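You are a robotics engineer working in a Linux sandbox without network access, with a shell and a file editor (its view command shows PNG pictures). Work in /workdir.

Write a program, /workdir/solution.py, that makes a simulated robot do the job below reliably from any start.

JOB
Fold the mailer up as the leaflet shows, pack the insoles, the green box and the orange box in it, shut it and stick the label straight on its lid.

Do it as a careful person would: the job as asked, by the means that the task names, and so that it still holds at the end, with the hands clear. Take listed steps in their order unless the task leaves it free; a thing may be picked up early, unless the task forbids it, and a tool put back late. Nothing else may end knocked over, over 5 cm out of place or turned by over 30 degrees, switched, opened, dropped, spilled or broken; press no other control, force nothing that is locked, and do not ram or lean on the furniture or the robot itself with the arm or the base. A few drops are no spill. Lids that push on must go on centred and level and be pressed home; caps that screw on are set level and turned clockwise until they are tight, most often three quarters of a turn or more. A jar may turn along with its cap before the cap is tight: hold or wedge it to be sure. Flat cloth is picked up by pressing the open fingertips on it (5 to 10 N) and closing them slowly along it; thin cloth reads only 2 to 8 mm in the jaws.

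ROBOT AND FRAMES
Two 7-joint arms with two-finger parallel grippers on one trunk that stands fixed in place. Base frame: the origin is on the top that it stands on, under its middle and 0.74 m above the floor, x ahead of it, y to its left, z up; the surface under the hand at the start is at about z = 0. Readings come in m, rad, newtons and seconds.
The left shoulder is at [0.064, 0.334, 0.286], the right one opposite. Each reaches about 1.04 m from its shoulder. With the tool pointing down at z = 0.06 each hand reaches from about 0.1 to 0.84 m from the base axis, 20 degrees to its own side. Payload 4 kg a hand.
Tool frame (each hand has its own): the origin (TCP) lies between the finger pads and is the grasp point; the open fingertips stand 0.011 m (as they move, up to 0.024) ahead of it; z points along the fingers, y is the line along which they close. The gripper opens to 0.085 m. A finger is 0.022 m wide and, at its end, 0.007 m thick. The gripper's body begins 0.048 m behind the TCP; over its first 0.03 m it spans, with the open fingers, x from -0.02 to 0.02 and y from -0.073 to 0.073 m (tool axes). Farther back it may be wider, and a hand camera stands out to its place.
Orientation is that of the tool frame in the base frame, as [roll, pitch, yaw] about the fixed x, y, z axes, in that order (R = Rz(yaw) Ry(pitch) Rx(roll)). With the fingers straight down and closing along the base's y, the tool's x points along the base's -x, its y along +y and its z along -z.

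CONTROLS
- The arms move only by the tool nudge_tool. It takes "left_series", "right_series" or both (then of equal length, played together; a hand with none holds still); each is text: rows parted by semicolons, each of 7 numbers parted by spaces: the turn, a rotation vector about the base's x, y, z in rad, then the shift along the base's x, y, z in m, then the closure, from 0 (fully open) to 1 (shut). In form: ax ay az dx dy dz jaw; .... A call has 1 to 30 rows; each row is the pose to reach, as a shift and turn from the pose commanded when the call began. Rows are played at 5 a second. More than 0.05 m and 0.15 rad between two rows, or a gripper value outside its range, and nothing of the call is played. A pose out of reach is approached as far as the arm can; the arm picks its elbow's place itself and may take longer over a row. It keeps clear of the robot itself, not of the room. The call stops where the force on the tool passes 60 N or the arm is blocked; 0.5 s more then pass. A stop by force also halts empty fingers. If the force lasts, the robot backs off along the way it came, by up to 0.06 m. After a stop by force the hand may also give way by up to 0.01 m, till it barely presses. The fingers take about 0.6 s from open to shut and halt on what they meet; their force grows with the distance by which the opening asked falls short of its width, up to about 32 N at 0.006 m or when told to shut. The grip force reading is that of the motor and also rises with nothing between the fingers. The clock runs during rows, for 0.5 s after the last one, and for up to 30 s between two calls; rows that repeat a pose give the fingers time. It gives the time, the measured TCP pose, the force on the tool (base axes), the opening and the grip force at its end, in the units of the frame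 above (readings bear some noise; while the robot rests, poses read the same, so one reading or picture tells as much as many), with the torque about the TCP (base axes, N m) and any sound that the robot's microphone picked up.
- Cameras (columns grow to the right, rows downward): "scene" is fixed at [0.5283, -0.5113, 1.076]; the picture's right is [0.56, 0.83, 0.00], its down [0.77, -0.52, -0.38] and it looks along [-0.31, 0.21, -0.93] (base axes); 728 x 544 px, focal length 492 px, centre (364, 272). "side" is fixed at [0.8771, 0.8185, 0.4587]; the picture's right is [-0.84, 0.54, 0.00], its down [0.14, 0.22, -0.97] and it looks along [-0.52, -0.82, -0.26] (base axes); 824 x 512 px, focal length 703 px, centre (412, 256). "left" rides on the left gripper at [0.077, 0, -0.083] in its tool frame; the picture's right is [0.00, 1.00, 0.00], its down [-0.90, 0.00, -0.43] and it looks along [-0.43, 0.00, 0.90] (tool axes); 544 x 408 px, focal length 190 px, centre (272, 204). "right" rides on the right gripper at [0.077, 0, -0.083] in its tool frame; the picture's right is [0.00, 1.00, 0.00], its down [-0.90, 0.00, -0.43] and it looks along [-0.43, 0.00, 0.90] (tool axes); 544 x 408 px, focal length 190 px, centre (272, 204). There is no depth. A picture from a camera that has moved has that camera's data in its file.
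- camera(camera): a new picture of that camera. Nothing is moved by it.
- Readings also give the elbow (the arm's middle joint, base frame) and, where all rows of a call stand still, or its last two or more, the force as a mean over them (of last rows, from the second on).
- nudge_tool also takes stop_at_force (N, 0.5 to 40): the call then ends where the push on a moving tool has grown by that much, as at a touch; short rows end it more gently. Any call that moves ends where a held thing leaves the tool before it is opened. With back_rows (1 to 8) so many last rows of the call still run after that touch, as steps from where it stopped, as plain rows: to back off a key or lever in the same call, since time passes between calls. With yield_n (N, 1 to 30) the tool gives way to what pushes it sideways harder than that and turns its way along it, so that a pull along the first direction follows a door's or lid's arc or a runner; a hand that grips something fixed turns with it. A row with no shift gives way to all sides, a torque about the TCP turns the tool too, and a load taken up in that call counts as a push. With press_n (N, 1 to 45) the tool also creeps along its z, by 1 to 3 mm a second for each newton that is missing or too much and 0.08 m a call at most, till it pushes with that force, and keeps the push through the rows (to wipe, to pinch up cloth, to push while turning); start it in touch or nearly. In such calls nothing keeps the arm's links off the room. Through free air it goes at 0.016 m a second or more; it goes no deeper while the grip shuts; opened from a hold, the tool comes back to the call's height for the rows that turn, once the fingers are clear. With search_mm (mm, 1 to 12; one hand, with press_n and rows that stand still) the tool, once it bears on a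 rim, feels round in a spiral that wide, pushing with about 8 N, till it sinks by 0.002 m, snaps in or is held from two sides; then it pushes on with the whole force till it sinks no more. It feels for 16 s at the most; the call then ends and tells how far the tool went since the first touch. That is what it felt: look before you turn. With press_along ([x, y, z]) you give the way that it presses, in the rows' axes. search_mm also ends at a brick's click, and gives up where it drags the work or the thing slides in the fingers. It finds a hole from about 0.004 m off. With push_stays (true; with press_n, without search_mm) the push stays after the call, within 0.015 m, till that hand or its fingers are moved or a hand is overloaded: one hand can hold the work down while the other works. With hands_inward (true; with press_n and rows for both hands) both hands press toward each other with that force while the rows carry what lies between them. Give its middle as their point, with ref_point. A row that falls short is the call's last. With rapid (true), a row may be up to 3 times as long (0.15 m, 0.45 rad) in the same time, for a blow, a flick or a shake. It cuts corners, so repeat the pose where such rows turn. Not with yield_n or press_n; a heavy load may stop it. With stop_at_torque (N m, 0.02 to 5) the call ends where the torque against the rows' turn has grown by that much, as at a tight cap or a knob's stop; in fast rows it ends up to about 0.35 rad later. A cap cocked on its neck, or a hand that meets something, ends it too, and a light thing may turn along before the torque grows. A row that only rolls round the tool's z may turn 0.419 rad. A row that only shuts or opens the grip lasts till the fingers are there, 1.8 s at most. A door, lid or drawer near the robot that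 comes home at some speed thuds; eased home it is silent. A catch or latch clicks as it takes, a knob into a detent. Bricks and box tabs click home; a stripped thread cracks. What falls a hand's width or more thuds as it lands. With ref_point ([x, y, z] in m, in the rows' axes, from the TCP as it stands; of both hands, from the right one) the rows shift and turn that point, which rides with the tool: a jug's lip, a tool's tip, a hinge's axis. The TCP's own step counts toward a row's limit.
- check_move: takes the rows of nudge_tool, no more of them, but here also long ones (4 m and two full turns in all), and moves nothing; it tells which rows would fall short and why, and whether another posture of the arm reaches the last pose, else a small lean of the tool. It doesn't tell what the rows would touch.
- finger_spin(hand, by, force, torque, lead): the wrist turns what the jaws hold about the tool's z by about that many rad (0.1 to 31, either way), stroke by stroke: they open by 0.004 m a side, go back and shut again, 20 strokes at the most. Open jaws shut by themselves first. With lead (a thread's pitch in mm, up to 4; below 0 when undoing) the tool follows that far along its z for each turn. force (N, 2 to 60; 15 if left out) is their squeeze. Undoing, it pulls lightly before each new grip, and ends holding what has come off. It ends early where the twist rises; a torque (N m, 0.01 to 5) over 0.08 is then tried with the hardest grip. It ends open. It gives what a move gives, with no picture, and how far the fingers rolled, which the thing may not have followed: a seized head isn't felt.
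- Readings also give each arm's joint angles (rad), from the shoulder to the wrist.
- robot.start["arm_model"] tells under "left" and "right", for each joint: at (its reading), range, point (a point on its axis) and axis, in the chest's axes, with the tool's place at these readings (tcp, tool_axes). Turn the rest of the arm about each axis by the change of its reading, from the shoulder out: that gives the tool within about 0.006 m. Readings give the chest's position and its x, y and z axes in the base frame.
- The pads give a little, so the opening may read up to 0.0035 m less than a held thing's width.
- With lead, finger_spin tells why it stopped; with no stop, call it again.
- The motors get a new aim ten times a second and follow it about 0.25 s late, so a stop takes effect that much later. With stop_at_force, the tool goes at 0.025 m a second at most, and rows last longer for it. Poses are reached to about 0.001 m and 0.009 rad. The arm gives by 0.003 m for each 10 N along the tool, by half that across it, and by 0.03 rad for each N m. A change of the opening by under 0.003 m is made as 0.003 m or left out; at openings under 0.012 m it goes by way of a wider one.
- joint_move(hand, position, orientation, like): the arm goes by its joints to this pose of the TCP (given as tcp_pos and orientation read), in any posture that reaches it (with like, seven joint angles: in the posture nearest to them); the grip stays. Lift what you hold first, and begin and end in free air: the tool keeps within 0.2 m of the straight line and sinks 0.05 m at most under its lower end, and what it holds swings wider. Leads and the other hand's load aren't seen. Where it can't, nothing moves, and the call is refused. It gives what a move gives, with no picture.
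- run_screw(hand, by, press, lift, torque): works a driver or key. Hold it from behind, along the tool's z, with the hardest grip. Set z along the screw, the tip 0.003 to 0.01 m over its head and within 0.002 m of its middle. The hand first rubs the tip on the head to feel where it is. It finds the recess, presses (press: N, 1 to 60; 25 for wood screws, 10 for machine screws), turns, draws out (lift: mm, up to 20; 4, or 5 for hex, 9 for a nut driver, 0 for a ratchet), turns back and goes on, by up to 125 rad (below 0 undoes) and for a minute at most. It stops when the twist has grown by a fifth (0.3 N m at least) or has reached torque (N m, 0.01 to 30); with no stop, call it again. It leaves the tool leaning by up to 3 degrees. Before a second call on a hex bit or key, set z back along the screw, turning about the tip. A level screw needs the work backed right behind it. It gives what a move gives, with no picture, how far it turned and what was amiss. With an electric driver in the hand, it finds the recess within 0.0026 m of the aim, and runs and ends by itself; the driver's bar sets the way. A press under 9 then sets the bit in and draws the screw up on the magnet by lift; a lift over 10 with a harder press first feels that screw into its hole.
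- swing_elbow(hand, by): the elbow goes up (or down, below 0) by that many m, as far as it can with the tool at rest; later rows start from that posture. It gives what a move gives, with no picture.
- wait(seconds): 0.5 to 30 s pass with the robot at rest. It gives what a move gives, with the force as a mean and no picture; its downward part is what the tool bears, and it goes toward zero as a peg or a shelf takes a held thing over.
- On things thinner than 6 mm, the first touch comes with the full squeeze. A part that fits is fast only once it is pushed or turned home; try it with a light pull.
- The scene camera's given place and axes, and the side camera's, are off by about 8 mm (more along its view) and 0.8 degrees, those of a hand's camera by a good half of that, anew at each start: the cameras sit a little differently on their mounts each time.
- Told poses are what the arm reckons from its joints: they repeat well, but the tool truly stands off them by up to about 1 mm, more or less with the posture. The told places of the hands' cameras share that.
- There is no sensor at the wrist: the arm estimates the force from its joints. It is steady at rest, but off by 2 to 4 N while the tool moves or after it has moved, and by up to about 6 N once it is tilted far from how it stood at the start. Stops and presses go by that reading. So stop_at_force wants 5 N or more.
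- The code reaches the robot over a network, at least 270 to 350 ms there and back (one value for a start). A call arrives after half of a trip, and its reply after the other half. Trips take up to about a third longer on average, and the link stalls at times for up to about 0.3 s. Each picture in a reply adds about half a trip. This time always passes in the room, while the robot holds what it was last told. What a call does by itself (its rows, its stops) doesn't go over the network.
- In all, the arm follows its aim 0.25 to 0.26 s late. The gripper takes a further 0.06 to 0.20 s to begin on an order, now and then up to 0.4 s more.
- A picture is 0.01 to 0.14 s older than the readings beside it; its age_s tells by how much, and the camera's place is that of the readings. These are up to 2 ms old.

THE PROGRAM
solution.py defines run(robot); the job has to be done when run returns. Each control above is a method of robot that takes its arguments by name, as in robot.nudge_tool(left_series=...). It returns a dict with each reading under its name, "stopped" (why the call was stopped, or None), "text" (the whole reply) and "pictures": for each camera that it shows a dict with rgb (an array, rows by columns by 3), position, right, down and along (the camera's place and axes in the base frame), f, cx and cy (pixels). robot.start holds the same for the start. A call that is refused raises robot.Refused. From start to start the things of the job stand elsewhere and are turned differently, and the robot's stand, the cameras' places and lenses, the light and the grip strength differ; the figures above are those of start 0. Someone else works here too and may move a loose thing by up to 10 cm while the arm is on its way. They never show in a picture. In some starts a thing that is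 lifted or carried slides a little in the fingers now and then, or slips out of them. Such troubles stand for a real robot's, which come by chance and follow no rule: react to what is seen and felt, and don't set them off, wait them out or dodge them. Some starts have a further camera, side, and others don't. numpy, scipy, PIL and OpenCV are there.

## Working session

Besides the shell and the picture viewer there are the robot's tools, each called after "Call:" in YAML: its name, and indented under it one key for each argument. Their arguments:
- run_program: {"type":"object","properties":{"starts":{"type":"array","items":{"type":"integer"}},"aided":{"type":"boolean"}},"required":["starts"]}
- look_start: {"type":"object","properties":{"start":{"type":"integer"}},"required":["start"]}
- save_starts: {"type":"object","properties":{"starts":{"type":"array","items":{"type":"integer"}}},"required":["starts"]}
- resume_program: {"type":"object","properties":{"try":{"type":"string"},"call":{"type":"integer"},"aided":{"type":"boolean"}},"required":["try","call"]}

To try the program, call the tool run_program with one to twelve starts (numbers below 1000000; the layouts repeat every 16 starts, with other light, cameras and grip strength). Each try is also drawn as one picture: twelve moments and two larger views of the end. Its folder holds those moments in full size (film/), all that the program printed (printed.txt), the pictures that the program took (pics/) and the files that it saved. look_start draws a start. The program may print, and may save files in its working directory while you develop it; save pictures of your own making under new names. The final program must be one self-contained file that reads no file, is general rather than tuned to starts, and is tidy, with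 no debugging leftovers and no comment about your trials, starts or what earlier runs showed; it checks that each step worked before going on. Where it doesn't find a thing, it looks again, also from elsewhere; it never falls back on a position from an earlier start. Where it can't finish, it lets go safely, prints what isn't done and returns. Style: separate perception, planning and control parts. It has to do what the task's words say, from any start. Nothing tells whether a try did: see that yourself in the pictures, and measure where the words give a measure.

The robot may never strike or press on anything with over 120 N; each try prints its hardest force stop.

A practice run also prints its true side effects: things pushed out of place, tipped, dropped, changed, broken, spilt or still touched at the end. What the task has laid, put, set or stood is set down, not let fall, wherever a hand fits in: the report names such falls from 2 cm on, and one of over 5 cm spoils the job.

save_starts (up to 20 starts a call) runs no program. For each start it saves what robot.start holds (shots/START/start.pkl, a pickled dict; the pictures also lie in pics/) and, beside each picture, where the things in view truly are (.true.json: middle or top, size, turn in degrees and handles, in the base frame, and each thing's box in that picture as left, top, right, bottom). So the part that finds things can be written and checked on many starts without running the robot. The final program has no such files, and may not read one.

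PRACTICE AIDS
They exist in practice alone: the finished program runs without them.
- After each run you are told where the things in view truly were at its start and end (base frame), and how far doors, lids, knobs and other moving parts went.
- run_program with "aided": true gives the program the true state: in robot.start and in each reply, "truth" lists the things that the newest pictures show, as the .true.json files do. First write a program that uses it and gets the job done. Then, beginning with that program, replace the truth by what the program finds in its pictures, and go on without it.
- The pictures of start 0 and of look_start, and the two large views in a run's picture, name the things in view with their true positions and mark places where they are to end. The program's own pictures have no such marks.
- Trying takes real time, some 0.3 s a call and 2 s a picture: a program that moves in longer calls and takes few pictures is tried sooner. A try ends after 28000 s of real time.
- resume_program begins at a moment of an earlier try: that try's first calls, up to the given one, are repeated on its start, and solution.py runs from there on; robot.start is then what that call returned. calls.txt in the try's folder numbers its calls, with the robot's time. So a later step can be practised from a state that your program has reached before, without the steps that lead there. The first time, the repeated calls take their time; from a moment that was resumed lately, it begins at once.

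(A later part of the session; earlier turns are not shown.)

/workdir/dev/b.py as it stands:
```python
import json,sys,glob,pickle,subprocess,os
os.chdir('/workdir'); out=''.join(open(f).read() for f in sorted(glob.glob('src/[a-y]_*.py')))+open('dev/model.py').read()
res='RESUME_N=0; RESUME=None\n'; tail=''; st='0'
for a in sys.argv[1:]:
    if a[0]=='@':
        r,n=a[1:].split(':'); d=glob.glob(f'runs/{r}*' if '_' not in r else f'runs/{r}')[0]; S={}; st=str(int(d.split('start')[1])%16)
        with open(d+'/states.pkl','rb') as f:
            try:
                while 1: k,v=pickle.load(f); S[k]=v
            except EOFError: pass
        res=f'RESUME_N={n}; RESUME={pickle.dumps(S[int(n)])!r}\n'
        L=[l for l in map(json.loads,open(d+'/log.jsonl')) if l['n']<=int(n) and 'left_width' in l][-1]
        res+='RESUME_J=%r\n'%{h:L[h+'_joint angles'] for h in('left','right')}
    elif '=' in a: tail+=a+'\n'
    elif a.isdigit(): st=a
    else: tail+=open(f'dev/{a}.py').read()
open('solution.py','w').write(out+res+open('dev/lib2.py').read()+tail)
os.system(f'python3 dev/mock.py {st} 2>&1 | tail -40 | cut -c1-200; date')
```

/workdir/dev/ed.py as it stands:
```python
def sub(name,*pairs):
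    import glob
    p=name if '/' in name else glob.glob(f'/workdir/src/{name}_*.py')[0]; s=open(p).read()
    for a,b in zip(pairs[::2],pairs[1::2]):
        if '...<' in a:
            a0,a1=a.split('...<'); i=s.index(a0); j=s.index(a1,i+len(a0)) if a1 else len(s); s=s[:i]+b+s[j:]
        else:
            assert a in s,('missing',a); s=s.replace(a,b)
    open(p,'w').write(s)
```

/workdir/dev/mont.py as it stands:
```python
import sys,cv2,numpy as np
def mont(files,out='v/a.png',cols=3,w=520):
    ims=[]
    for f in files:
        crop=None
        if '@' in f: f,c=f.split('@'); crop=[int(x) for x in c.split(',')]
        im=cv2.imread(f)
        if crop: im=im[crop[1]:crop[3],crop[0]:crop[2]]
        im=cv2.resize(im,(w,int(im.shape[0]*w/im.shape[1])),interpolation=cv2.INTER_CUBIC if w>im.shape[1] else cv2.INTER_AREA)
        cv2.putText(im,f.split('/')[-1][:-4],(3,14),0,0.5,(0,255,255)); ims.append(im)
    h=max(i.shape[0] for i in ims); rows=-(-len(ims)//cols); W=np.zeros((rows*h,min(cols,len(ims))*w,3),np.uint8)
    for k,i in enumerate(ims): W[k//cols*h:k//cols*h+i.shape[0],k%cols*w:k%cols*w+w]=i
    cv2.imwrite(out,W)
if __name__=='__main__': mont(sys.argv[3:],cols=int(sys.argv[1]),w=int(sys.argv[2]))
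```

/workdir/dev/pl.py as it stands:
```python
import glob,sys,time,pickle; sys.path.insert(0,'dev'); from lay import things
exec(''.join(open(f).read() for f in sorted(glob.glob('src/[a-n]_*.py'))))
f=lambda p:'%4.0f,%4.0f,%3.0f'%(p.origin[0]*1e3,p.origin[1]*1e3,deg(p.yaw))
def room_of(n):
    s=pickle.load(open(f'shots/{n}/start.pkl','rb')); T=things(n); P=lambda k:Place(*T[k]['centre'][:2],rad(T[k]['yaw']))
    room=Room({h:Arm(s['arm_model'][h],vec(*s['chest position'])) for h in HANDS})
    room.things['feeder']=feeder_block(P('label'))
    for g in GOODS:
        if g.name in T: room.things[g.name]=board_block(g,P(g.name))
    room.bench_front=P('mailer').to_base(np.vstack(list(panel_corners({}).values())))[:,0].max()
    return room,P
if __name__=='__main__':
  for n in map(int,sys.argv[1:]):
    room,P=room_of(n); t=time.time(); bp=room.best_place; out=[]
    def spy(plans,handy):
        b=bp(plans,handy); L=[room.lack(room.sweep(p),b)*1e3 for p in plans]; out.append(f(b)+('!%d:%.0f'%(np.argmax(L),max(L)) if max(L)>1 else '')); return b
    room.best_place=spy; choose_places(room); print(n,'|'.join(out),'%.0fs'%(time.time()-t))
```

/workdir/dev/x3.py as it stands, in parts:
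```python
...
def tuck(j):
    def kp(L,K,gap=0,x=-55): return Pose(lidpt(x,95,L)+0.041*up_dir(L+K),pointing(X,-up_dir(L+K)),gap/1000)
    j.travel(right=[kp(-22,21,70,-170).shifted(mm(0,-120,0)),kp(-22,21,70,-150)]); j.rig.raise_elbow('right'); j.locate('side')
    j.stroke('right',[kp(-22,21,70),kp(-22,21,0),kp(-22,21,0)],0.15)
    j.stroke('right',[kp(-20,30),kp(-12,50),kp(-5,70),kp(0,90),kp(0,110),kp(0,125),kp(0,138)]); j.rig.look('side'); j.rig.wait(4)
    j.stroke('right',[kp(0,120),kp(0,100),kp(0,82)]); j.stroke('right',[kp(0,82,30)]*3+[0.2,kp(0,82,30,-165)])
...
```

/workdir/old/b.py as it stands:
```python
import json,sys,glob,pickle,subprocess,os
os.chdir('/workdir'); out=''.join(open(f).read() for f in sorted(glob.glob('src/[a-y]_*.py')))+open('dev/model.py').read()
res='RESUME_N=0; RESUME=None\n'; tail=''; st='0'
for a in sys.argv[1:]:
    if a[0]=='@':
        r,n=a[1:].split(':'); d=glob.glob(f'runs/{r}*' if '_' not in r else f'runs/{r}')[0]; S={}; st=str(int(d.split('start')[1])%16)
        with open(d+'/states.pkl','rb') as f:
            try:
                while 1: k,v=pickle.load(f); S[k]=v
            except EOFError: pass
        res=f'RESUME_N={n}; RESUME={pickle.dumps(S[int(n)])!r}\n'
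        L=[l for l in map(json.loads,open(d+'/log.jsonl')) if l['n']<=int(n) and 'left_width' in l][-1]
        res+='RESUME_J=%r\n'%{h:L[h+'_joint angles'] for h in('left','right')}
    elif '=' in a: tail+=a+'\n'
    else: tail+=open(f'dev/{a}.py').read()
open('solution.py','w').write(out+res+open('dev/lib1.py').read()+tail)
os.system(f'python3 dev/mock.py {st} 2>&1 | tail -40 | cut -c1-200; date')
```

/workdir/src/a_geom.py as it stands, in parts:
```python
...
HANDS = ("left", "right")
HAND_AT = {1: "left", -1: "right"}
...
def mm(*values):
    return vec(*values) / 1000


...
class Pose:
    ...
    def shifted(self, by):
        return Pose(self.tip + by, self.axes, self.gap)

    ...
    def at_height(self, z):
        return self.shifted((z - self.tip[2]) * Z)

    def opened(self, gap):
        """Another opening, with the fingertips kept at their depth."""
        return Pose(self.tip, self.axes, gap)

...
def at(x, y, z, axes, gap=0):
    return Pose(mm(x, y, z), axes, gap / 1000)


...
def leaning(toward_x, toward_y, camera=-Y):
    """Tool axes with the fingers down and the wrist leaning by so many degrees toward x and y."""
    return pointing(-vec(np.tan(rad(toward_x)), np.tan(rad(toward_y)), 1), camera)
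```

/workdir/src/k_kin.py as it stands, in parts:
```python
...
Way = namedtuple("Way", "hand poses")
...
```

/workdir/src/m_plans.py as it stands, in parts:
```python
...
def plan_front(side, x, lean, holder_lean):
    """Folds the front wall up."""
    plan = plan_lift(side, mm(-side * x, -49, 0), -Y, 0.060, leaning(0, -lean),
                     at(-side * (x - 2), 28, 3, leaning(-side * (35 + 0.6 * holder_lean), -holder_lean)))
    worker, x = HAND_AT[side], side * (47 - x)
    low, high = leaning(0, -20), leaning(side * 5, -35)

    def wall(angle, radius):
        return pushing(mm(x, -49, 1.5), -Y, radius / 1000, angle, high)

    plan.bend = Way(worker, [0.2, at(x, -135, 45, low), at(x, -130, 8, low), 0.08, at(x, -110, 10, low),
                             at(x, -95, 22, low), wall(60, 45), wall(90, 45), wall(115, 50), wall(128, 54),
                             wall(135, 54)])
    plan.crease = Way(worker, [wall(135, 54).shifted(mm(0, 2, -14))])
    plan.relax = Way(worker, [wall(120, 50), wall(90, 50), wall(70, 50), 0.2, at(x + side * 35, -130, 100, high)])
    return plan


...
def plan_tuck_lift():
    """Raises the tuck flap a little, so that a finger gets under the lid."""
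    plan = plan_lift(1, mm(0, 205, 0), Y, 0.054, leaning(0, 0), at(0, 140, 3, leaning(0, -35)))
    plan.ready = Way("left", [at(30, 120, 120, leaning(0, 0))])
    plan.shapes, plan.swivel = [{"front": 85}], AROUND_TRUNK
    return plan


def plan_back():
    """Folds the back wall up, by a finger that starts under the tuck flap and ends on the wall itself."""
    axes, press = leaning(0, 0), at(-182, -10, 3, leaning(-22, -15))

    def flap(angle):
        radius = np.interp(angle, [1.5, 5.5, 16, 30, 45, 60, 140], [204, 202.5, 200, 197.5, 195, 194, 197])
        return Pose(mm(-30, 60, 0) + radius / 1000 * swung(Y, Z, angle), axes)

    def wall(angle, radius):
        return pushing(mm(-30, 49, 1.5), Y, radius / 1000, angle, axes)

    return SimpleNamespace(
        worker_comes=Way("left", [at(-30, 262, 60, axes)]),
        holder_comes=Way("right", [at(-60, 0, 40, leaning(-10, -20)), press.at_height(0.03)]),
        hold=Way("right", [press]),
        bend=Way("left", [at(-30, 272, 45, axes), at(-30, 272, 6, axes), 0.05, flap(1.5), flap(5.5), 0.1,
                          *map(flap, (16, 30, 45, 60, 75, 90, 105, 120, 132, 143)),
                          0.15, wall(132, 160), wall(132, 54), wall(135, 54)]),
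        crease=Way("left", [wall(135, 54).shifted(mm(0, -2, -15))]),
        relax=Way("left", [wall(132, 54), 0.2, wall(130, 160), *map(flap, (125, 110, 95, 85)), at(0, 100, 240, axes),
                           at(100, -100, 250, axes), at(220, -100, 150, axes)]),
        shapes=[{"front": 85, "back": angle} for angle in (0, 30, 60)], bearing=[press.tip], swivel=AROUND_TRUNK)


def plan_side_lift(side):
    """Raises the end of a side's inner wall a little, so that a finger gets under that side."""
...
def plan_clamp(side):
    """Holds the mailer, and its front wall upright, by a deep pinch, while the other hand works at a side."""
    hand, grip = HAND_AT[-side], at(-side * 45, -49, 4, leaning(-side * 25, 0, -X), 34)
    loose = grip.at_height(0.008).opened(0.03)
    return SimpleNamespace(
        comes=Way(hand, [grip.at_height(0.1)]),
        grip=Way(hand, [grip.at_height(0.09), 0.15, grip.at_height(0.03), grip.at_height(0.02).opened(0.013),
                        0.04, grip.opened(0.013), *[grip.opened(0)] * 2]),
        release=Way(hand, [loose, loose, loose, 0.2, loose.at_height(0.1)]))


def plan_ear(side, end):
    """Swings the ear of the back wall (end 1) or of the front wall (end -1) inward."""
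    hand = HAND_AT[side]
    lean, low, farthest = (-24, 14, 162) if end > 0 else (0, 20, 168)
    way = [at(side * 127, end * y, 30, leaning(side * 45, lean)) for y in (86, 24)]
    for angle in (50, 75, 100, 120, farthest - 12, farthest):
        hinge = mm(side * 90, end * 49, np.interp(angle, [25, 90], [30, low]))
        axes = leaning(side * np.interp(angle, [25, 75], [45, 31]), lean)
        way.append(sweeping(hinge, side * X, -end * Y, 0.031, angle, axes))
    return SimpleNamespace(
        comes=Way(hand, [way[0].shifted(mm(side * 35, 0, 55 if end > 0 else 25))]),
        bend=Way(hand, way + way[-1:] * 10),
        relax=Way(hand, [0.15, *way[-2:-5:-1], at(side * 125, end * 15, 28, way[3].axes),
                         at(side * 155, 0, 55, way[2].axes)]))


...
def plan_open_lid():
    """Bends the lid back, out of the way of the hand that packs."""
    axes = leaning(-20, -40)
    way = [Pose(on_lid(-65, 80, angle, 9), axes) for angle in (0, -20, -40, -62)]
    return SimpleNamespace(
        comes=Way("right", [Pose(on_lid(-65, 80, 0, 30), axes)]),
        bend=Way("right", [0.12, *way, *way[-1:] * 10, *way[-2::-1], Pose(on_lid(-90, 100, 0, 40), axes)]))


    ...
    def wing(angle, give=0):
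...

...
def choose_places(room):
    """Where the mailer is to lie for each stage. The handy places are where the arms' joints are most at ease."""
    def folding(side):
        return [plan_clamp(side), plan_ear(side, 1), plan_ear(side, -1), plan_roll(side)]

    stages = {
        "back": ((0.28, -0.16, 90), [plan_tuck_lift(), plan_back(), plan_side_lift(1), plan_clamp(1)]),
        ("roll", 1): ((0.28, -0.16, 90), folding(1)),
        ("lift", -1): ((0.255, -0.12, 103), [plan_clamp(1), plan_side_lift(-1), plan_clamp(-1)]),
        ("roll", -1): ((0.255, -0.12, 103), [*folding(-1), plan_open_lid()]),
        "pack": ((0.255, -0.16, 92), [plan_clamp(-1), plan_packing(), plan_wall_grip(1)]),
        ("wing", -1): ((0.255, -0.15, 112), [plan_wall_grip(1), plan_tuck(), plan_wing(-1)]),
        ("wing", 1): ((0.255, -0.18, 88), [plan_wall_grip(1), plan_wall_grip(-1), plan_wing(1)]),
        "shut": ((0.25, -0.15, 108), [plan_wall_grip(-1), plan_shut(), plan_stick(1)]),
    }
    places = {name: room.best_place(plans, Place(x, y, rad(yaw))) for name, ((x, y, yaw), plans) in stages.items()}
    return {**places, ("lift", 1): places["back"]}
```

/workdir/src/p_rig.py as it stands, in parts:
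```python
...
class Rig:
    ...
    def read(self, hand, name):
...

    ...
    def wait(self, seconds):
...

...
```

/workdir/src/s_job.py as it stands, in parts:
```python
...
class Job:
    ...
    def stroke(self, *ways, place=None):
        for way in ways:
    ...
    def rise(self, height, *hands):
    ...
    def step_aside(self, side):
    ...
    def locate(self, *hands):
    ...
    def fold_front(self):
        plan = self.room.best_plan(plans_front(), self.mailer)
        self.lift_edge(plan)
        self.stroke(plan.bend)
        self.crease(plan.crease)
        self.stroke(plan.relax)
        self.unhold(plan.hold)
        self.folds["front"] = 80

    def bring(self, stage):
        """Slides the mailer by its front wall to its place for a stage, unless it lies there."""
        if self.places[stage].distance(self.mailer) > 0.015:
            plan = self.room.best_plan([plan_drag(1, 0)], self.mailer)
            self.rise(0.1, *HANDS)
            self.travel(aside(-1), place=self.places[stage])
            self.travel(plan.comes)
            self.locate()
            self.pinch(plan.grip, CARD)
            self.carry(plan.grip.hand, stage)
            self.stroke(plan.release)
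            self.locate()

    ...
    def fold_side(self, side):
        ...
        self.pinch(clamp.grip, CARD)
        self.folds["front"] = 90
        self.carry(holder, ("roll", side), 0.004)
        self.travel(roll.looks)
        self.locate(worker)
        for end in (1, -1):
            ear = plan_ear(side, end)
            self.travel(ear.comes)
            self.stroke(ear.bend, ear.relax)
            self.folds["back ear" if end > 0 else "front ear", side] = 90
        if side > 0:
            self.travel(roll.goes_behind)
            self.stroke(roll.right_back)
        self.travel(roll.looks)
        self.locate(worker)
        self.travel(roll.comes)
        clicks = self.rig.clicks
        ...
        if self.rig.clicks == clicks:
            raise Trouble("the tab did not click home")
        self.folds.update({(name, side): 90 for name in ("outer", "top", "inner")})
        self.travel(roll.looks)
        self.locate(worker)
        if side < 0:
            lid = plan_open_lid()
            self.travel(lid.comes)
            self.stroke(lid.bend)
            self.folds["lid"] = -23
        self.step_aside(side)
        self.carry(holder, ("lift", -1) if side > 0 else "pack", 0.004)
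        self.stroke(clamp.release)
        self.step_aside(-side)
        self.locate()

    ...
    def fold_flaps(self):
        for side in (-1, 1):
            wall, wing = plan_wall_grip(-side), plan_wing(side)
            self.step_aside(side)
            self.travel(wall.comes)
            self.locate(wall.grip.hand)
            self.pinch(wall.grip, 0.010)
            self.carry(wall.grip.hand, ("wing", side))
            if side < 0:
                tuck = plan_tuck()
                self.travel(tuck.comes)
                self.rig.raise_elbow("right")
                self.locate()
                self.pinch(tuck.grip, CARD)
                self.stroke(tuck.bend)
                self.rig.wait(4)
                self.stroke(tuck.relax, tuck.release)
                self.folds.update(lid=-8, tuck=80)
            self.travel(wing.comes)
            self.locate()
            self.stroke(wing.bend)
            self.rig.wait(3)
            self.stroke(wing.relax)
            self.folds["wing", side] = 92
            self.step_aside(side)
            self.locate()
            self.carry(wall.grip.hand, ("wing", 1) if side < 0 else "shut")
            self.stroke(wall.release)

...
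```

```bash
cd /workdir && PYTHONPATH=dev python3 - <<'E'
from ed import sub
sub('m','''wall(128, 54),
                             wall(135, 54)])
    plan.crease = Way(worker, [wall(135, 54).shifted(mm(0, 2, -14))])''','''wall(128, 54),
                             wall(135, 54), 0.05, wall(135, 54).shifted(mm(0, 2, -19))])''',
'''wall(135, 54)]),
        crease=Way("left", [wall(135, 54).shifted(mm(0, -2, -15))]),''','''wall(135, 54),
                          0.05, wall(135, 54).shifted(mm(0, -2, -21))]),''',
'leaning(-side * 25, 0, -X), 34)','leaning(-side * 25, 0, -X))',
'    loose = grip.at_height(0.008).opened(0.03)\n','    wide, loose = grip.shifted(-0.008 * Y).opened(0.056), grip.at_height(0.008).opened(0.03)\n',
'        comes=Way(hand, [grip.at_height(0.1)]),\n        grip=...<        release','''        comes=Way(hand, [wide.at_height(0.1)]),
        grip=Way(hand, [wide.at_height(0.09), wide.at_height(0.045), 0.05, *[grip.at_height(0.03).opened(0.013)] * 3,
                        0.04, grip.opened(0.013), grip, grip]),
''','0.2, loose.at_height(0.1)]))','0.2, loose.at_height(0.1)]),\n        bearing=[grip.tip + 0.004 * Y])',
'for y in (86, 24)]','for y in (92, 24)]',
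'comes=Way(hand, [way[0].shifted(mm(side * 35, 0, 55 if end > 0 else 25))]),','comes=Way(hand, [at(side * 168, y, 80 if end > 0 else 55, way[0].axes) for y in (0, end * 92)]),')
sub('s','    def crease(self, way):...<    def pinch','''    def crease(self, plan, seconds):
        """Bends a panel and keeps it so while the crease sets."""
        self.stroke(plan.bend)
        self.rig.wait(seconds)
        self.stroke(plan.relax)

''','''        self.stroke(plan.bend)
        self.crease(plan.crease)
        self.stroke(plan.relax)
''','        self.crease(plan, 6)\n','self.stroke(ear.bend, ear.relax)','self.crease(ear, 2)',
'''self.stroke(tuck.bend)
                self.rig.wait(4)
                self.stroke(tuck.relax, tuck.release)''','''self.crease(tuck, 4)
                self.stroke(tuck.release)''','''self.stroke(wing.bend)
            self.rig.wait(3)
            self.stroke(wing.relax)''','self.crease(wing, 3)','self.stroke(lid.bend)','self.crease(lid, 1)')
sub('m','way + way[-1:] * 10','way','''        bend=Way("right", [0.12, *way, *way[-1:] * 10, *way[-2::-1],''','''        bend=Way("right", way),
        relax=Way("right", [*way[-2::-1],''')
E
python3 dev/pl.py 0 1 6 7 9 12 15; ls runs/055_start25/pics | grep png | tail -14 | tr '\n' ' '; python3 dev/mont.py 3 544 $(ls runs/055_start25/pics/*t.png | tail -9)
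```

```text
0  280,-160, 89| 289,-178, 90!2:1| 255,-120,103| 255,-120,103| 255,-160, 92| 255,-150,112| 255,-180, 89| 250,-150,108 8s
1  254,-146, 92!3:13| 246,-246, 89!3:14| 236,-116,103| 255,-120,103| 255,-160,102| 255,-150,112| 255,-180, 88| 250,-150,108 7s
6  290,-162, 82!3:1| 290,-162, 82!1:2| 255,-120,103| 255,-120,103| 255,-160, 92| 255,-150,112| 255,-180, 88| 250,-150,108 7s
7  276,-160, 89| 284,-218, 80!1:2| 255,-120,103| 255,-120,103| 255,-160, 92| 255,-150,112| 255,-180, 75!2:1| 250,-150,108 6s
9  282,-160, 85| 309,-164, 77!1:1| 255,-120,103| 255,-120,103| 255,-160, 92| 255,-150,112| 255,-180, 67| 250,-150,108 8s
12  280,-160, 89| 300,-167, 80| 255,-120,103| 255,-120,103| 255,-160, 92| 255,-150,112| 255,-180, 73| 250,-150,108 6s
15  250,-146, 91!3:23| 233,-264, 90!0:2| 224,-119,103!0:1| 242,-116,103| 255,-160,114| 255,-150,112| 255,-180, 88| 250,-150,101 6s
262_left.png 263_right.png 272_left.png 273_right.png 276_left.png 278_left.png 282_left.png 284_right.png 286_left.png 287_right.png 289_left.png 290_right.png 298_left.png 299_right.png 
```

View /workdir/v/a.png

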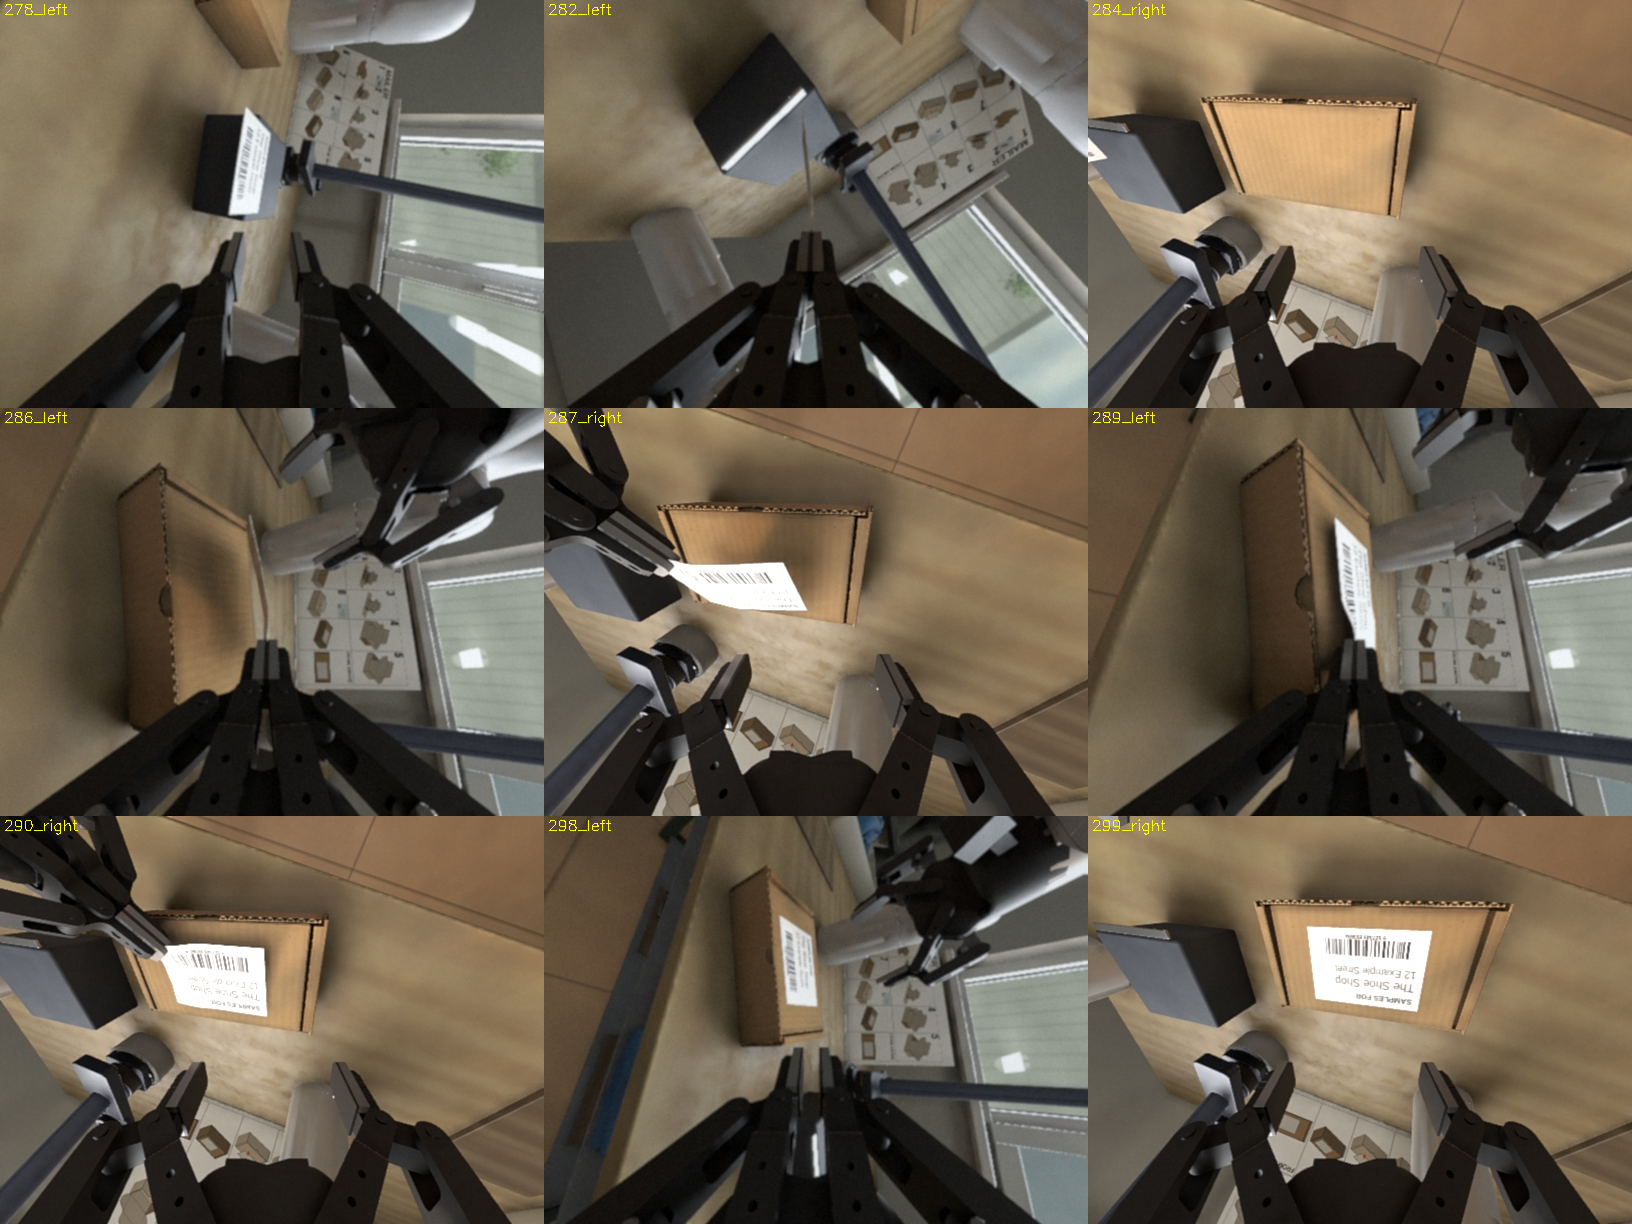

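```bash
cd /workdir && PYTHONPATH=dev python3 - <<'E'
from ed import sub
sub('m','''[plan_tuck_lift(), plan_back(), plan_side_lift(1), plan_clamp(1)]),''','''[plan_tuck_lift(), plan_back()]),
        ("lift", 1): ((0.28, -0.16, 90), [plan_side_lift(1), plan_clamp(1)]),''',
'    places = {name: room','    return {name: room','    return {**places, ("lift", 1): places["back"]}\n','',
'[at(side * 168, y, 80 if end > 0 else 55, way[0].axes) for y in (0, end * 92)]','[at(side * 162, y, 80 if end > 0 else 55, way[0].axes) for y in (0, end * 92)]')
sub('s','self.mailer) > 0.015','self.mailer) > 0.011')
sub('dev/pl.py',"    return room,P","    room.bench_front=.305 if n in(1,15) else .36\n    return room,P")
E
python3 dev/pl.py 0 1 15; python3 dev/b.py stub 15;  python3 dev/mock.py 1 2>&1 | cut -c1-100
```

```text
0  280,-160, 90| 280,-160, 89| 285,-173, 89| 255,-120,103| 255,-120,103| 255,-160, 92| 255,-150,112| 255,-180, 89| 250,-150,108 7s
1  280,-160, 90| 258,-163, 92| 262,-218, 89!3:14| 251,-121,101| 255,-120,103| 255,-160, 92| 255,-150,112| 255,-180, 88| 250,-150,108 7s
15  280,-160, 90| 258,-163, 92| 262,-218, 89!0:1| 251,-121,101| 255,-120,103| 255,-160, 92| 255,-150,112| 255,-180, 88| 250,-150,108 6s
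CLOSE lift_edge:lift 0.008 0.011
FLIPPED left
mock ok, t 512
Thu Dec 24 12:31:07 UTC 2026
CLOSE lift_edge:lift 0.006 0.006
CLOSE lift_edge:leave 0.012 0.006
FLIPPED left
mock ok, t 500
```

```bash
cd /workdir && PYTHONPATH=dev python3 - <<'E'
from ed import sub
sub('m','80 if end > 0 else 55, way[0].axes)','80 if end > 0 else 55, leaning(side * 32, lean))',', at(220, -100, 150, axes)]','] ')
sub('m','axes)] ),','axes)]),')
sub('s','''        self.rise(0.09, "right")
''','''        self.rise(0.09, "right")
        self.step_aside(1)
        self.locate()
''','''        self.rise(0.1, holder)
''','''        self.rise(0.1, *HANDS)
        for either in (1, -1):
            if self.rig.read(HAND_AT[either], "joint angles")[5] < 0:
                self.step_aside(either)
''')
E
python3 dev/pl.py 0 1 15; python3 dev/b.py stub 15;  python3 dev/mock.py 1 2>&1 | cut -c1-100
```

```text
0  280,-160, 90| 280,-160, 89| 282,-160, 88| 255,-120,103| 255,-120,103| 255,-160, 92| 255,-150,112| 255,-180, 89| 250,-150,108 8s
1  280,-160, 90| 258,-163, 92| 262,-188, 91!3:11| 251,-121,101| 255,-120,103| 255,-160, 92| 255,-150,112| 255,-180, 88| 250,-150,108 7s
15  280,-160, 90| 258,-163, 92| 262,-188, 90!0:2| 251,-121,101| 255,-120,103| 255,-160, 92| 255,-150,112| 255,-180, 88| 250,-150,108 7s
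CLOSE lift_edge:lift 0.008 0.011
mock ok, t 527
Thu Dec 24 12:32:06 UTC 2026
CLOSE lift_edge:lift 0.006 0.006
CLOSE lift_edge:leave 0.012 0.006
mock ok, t 514
```

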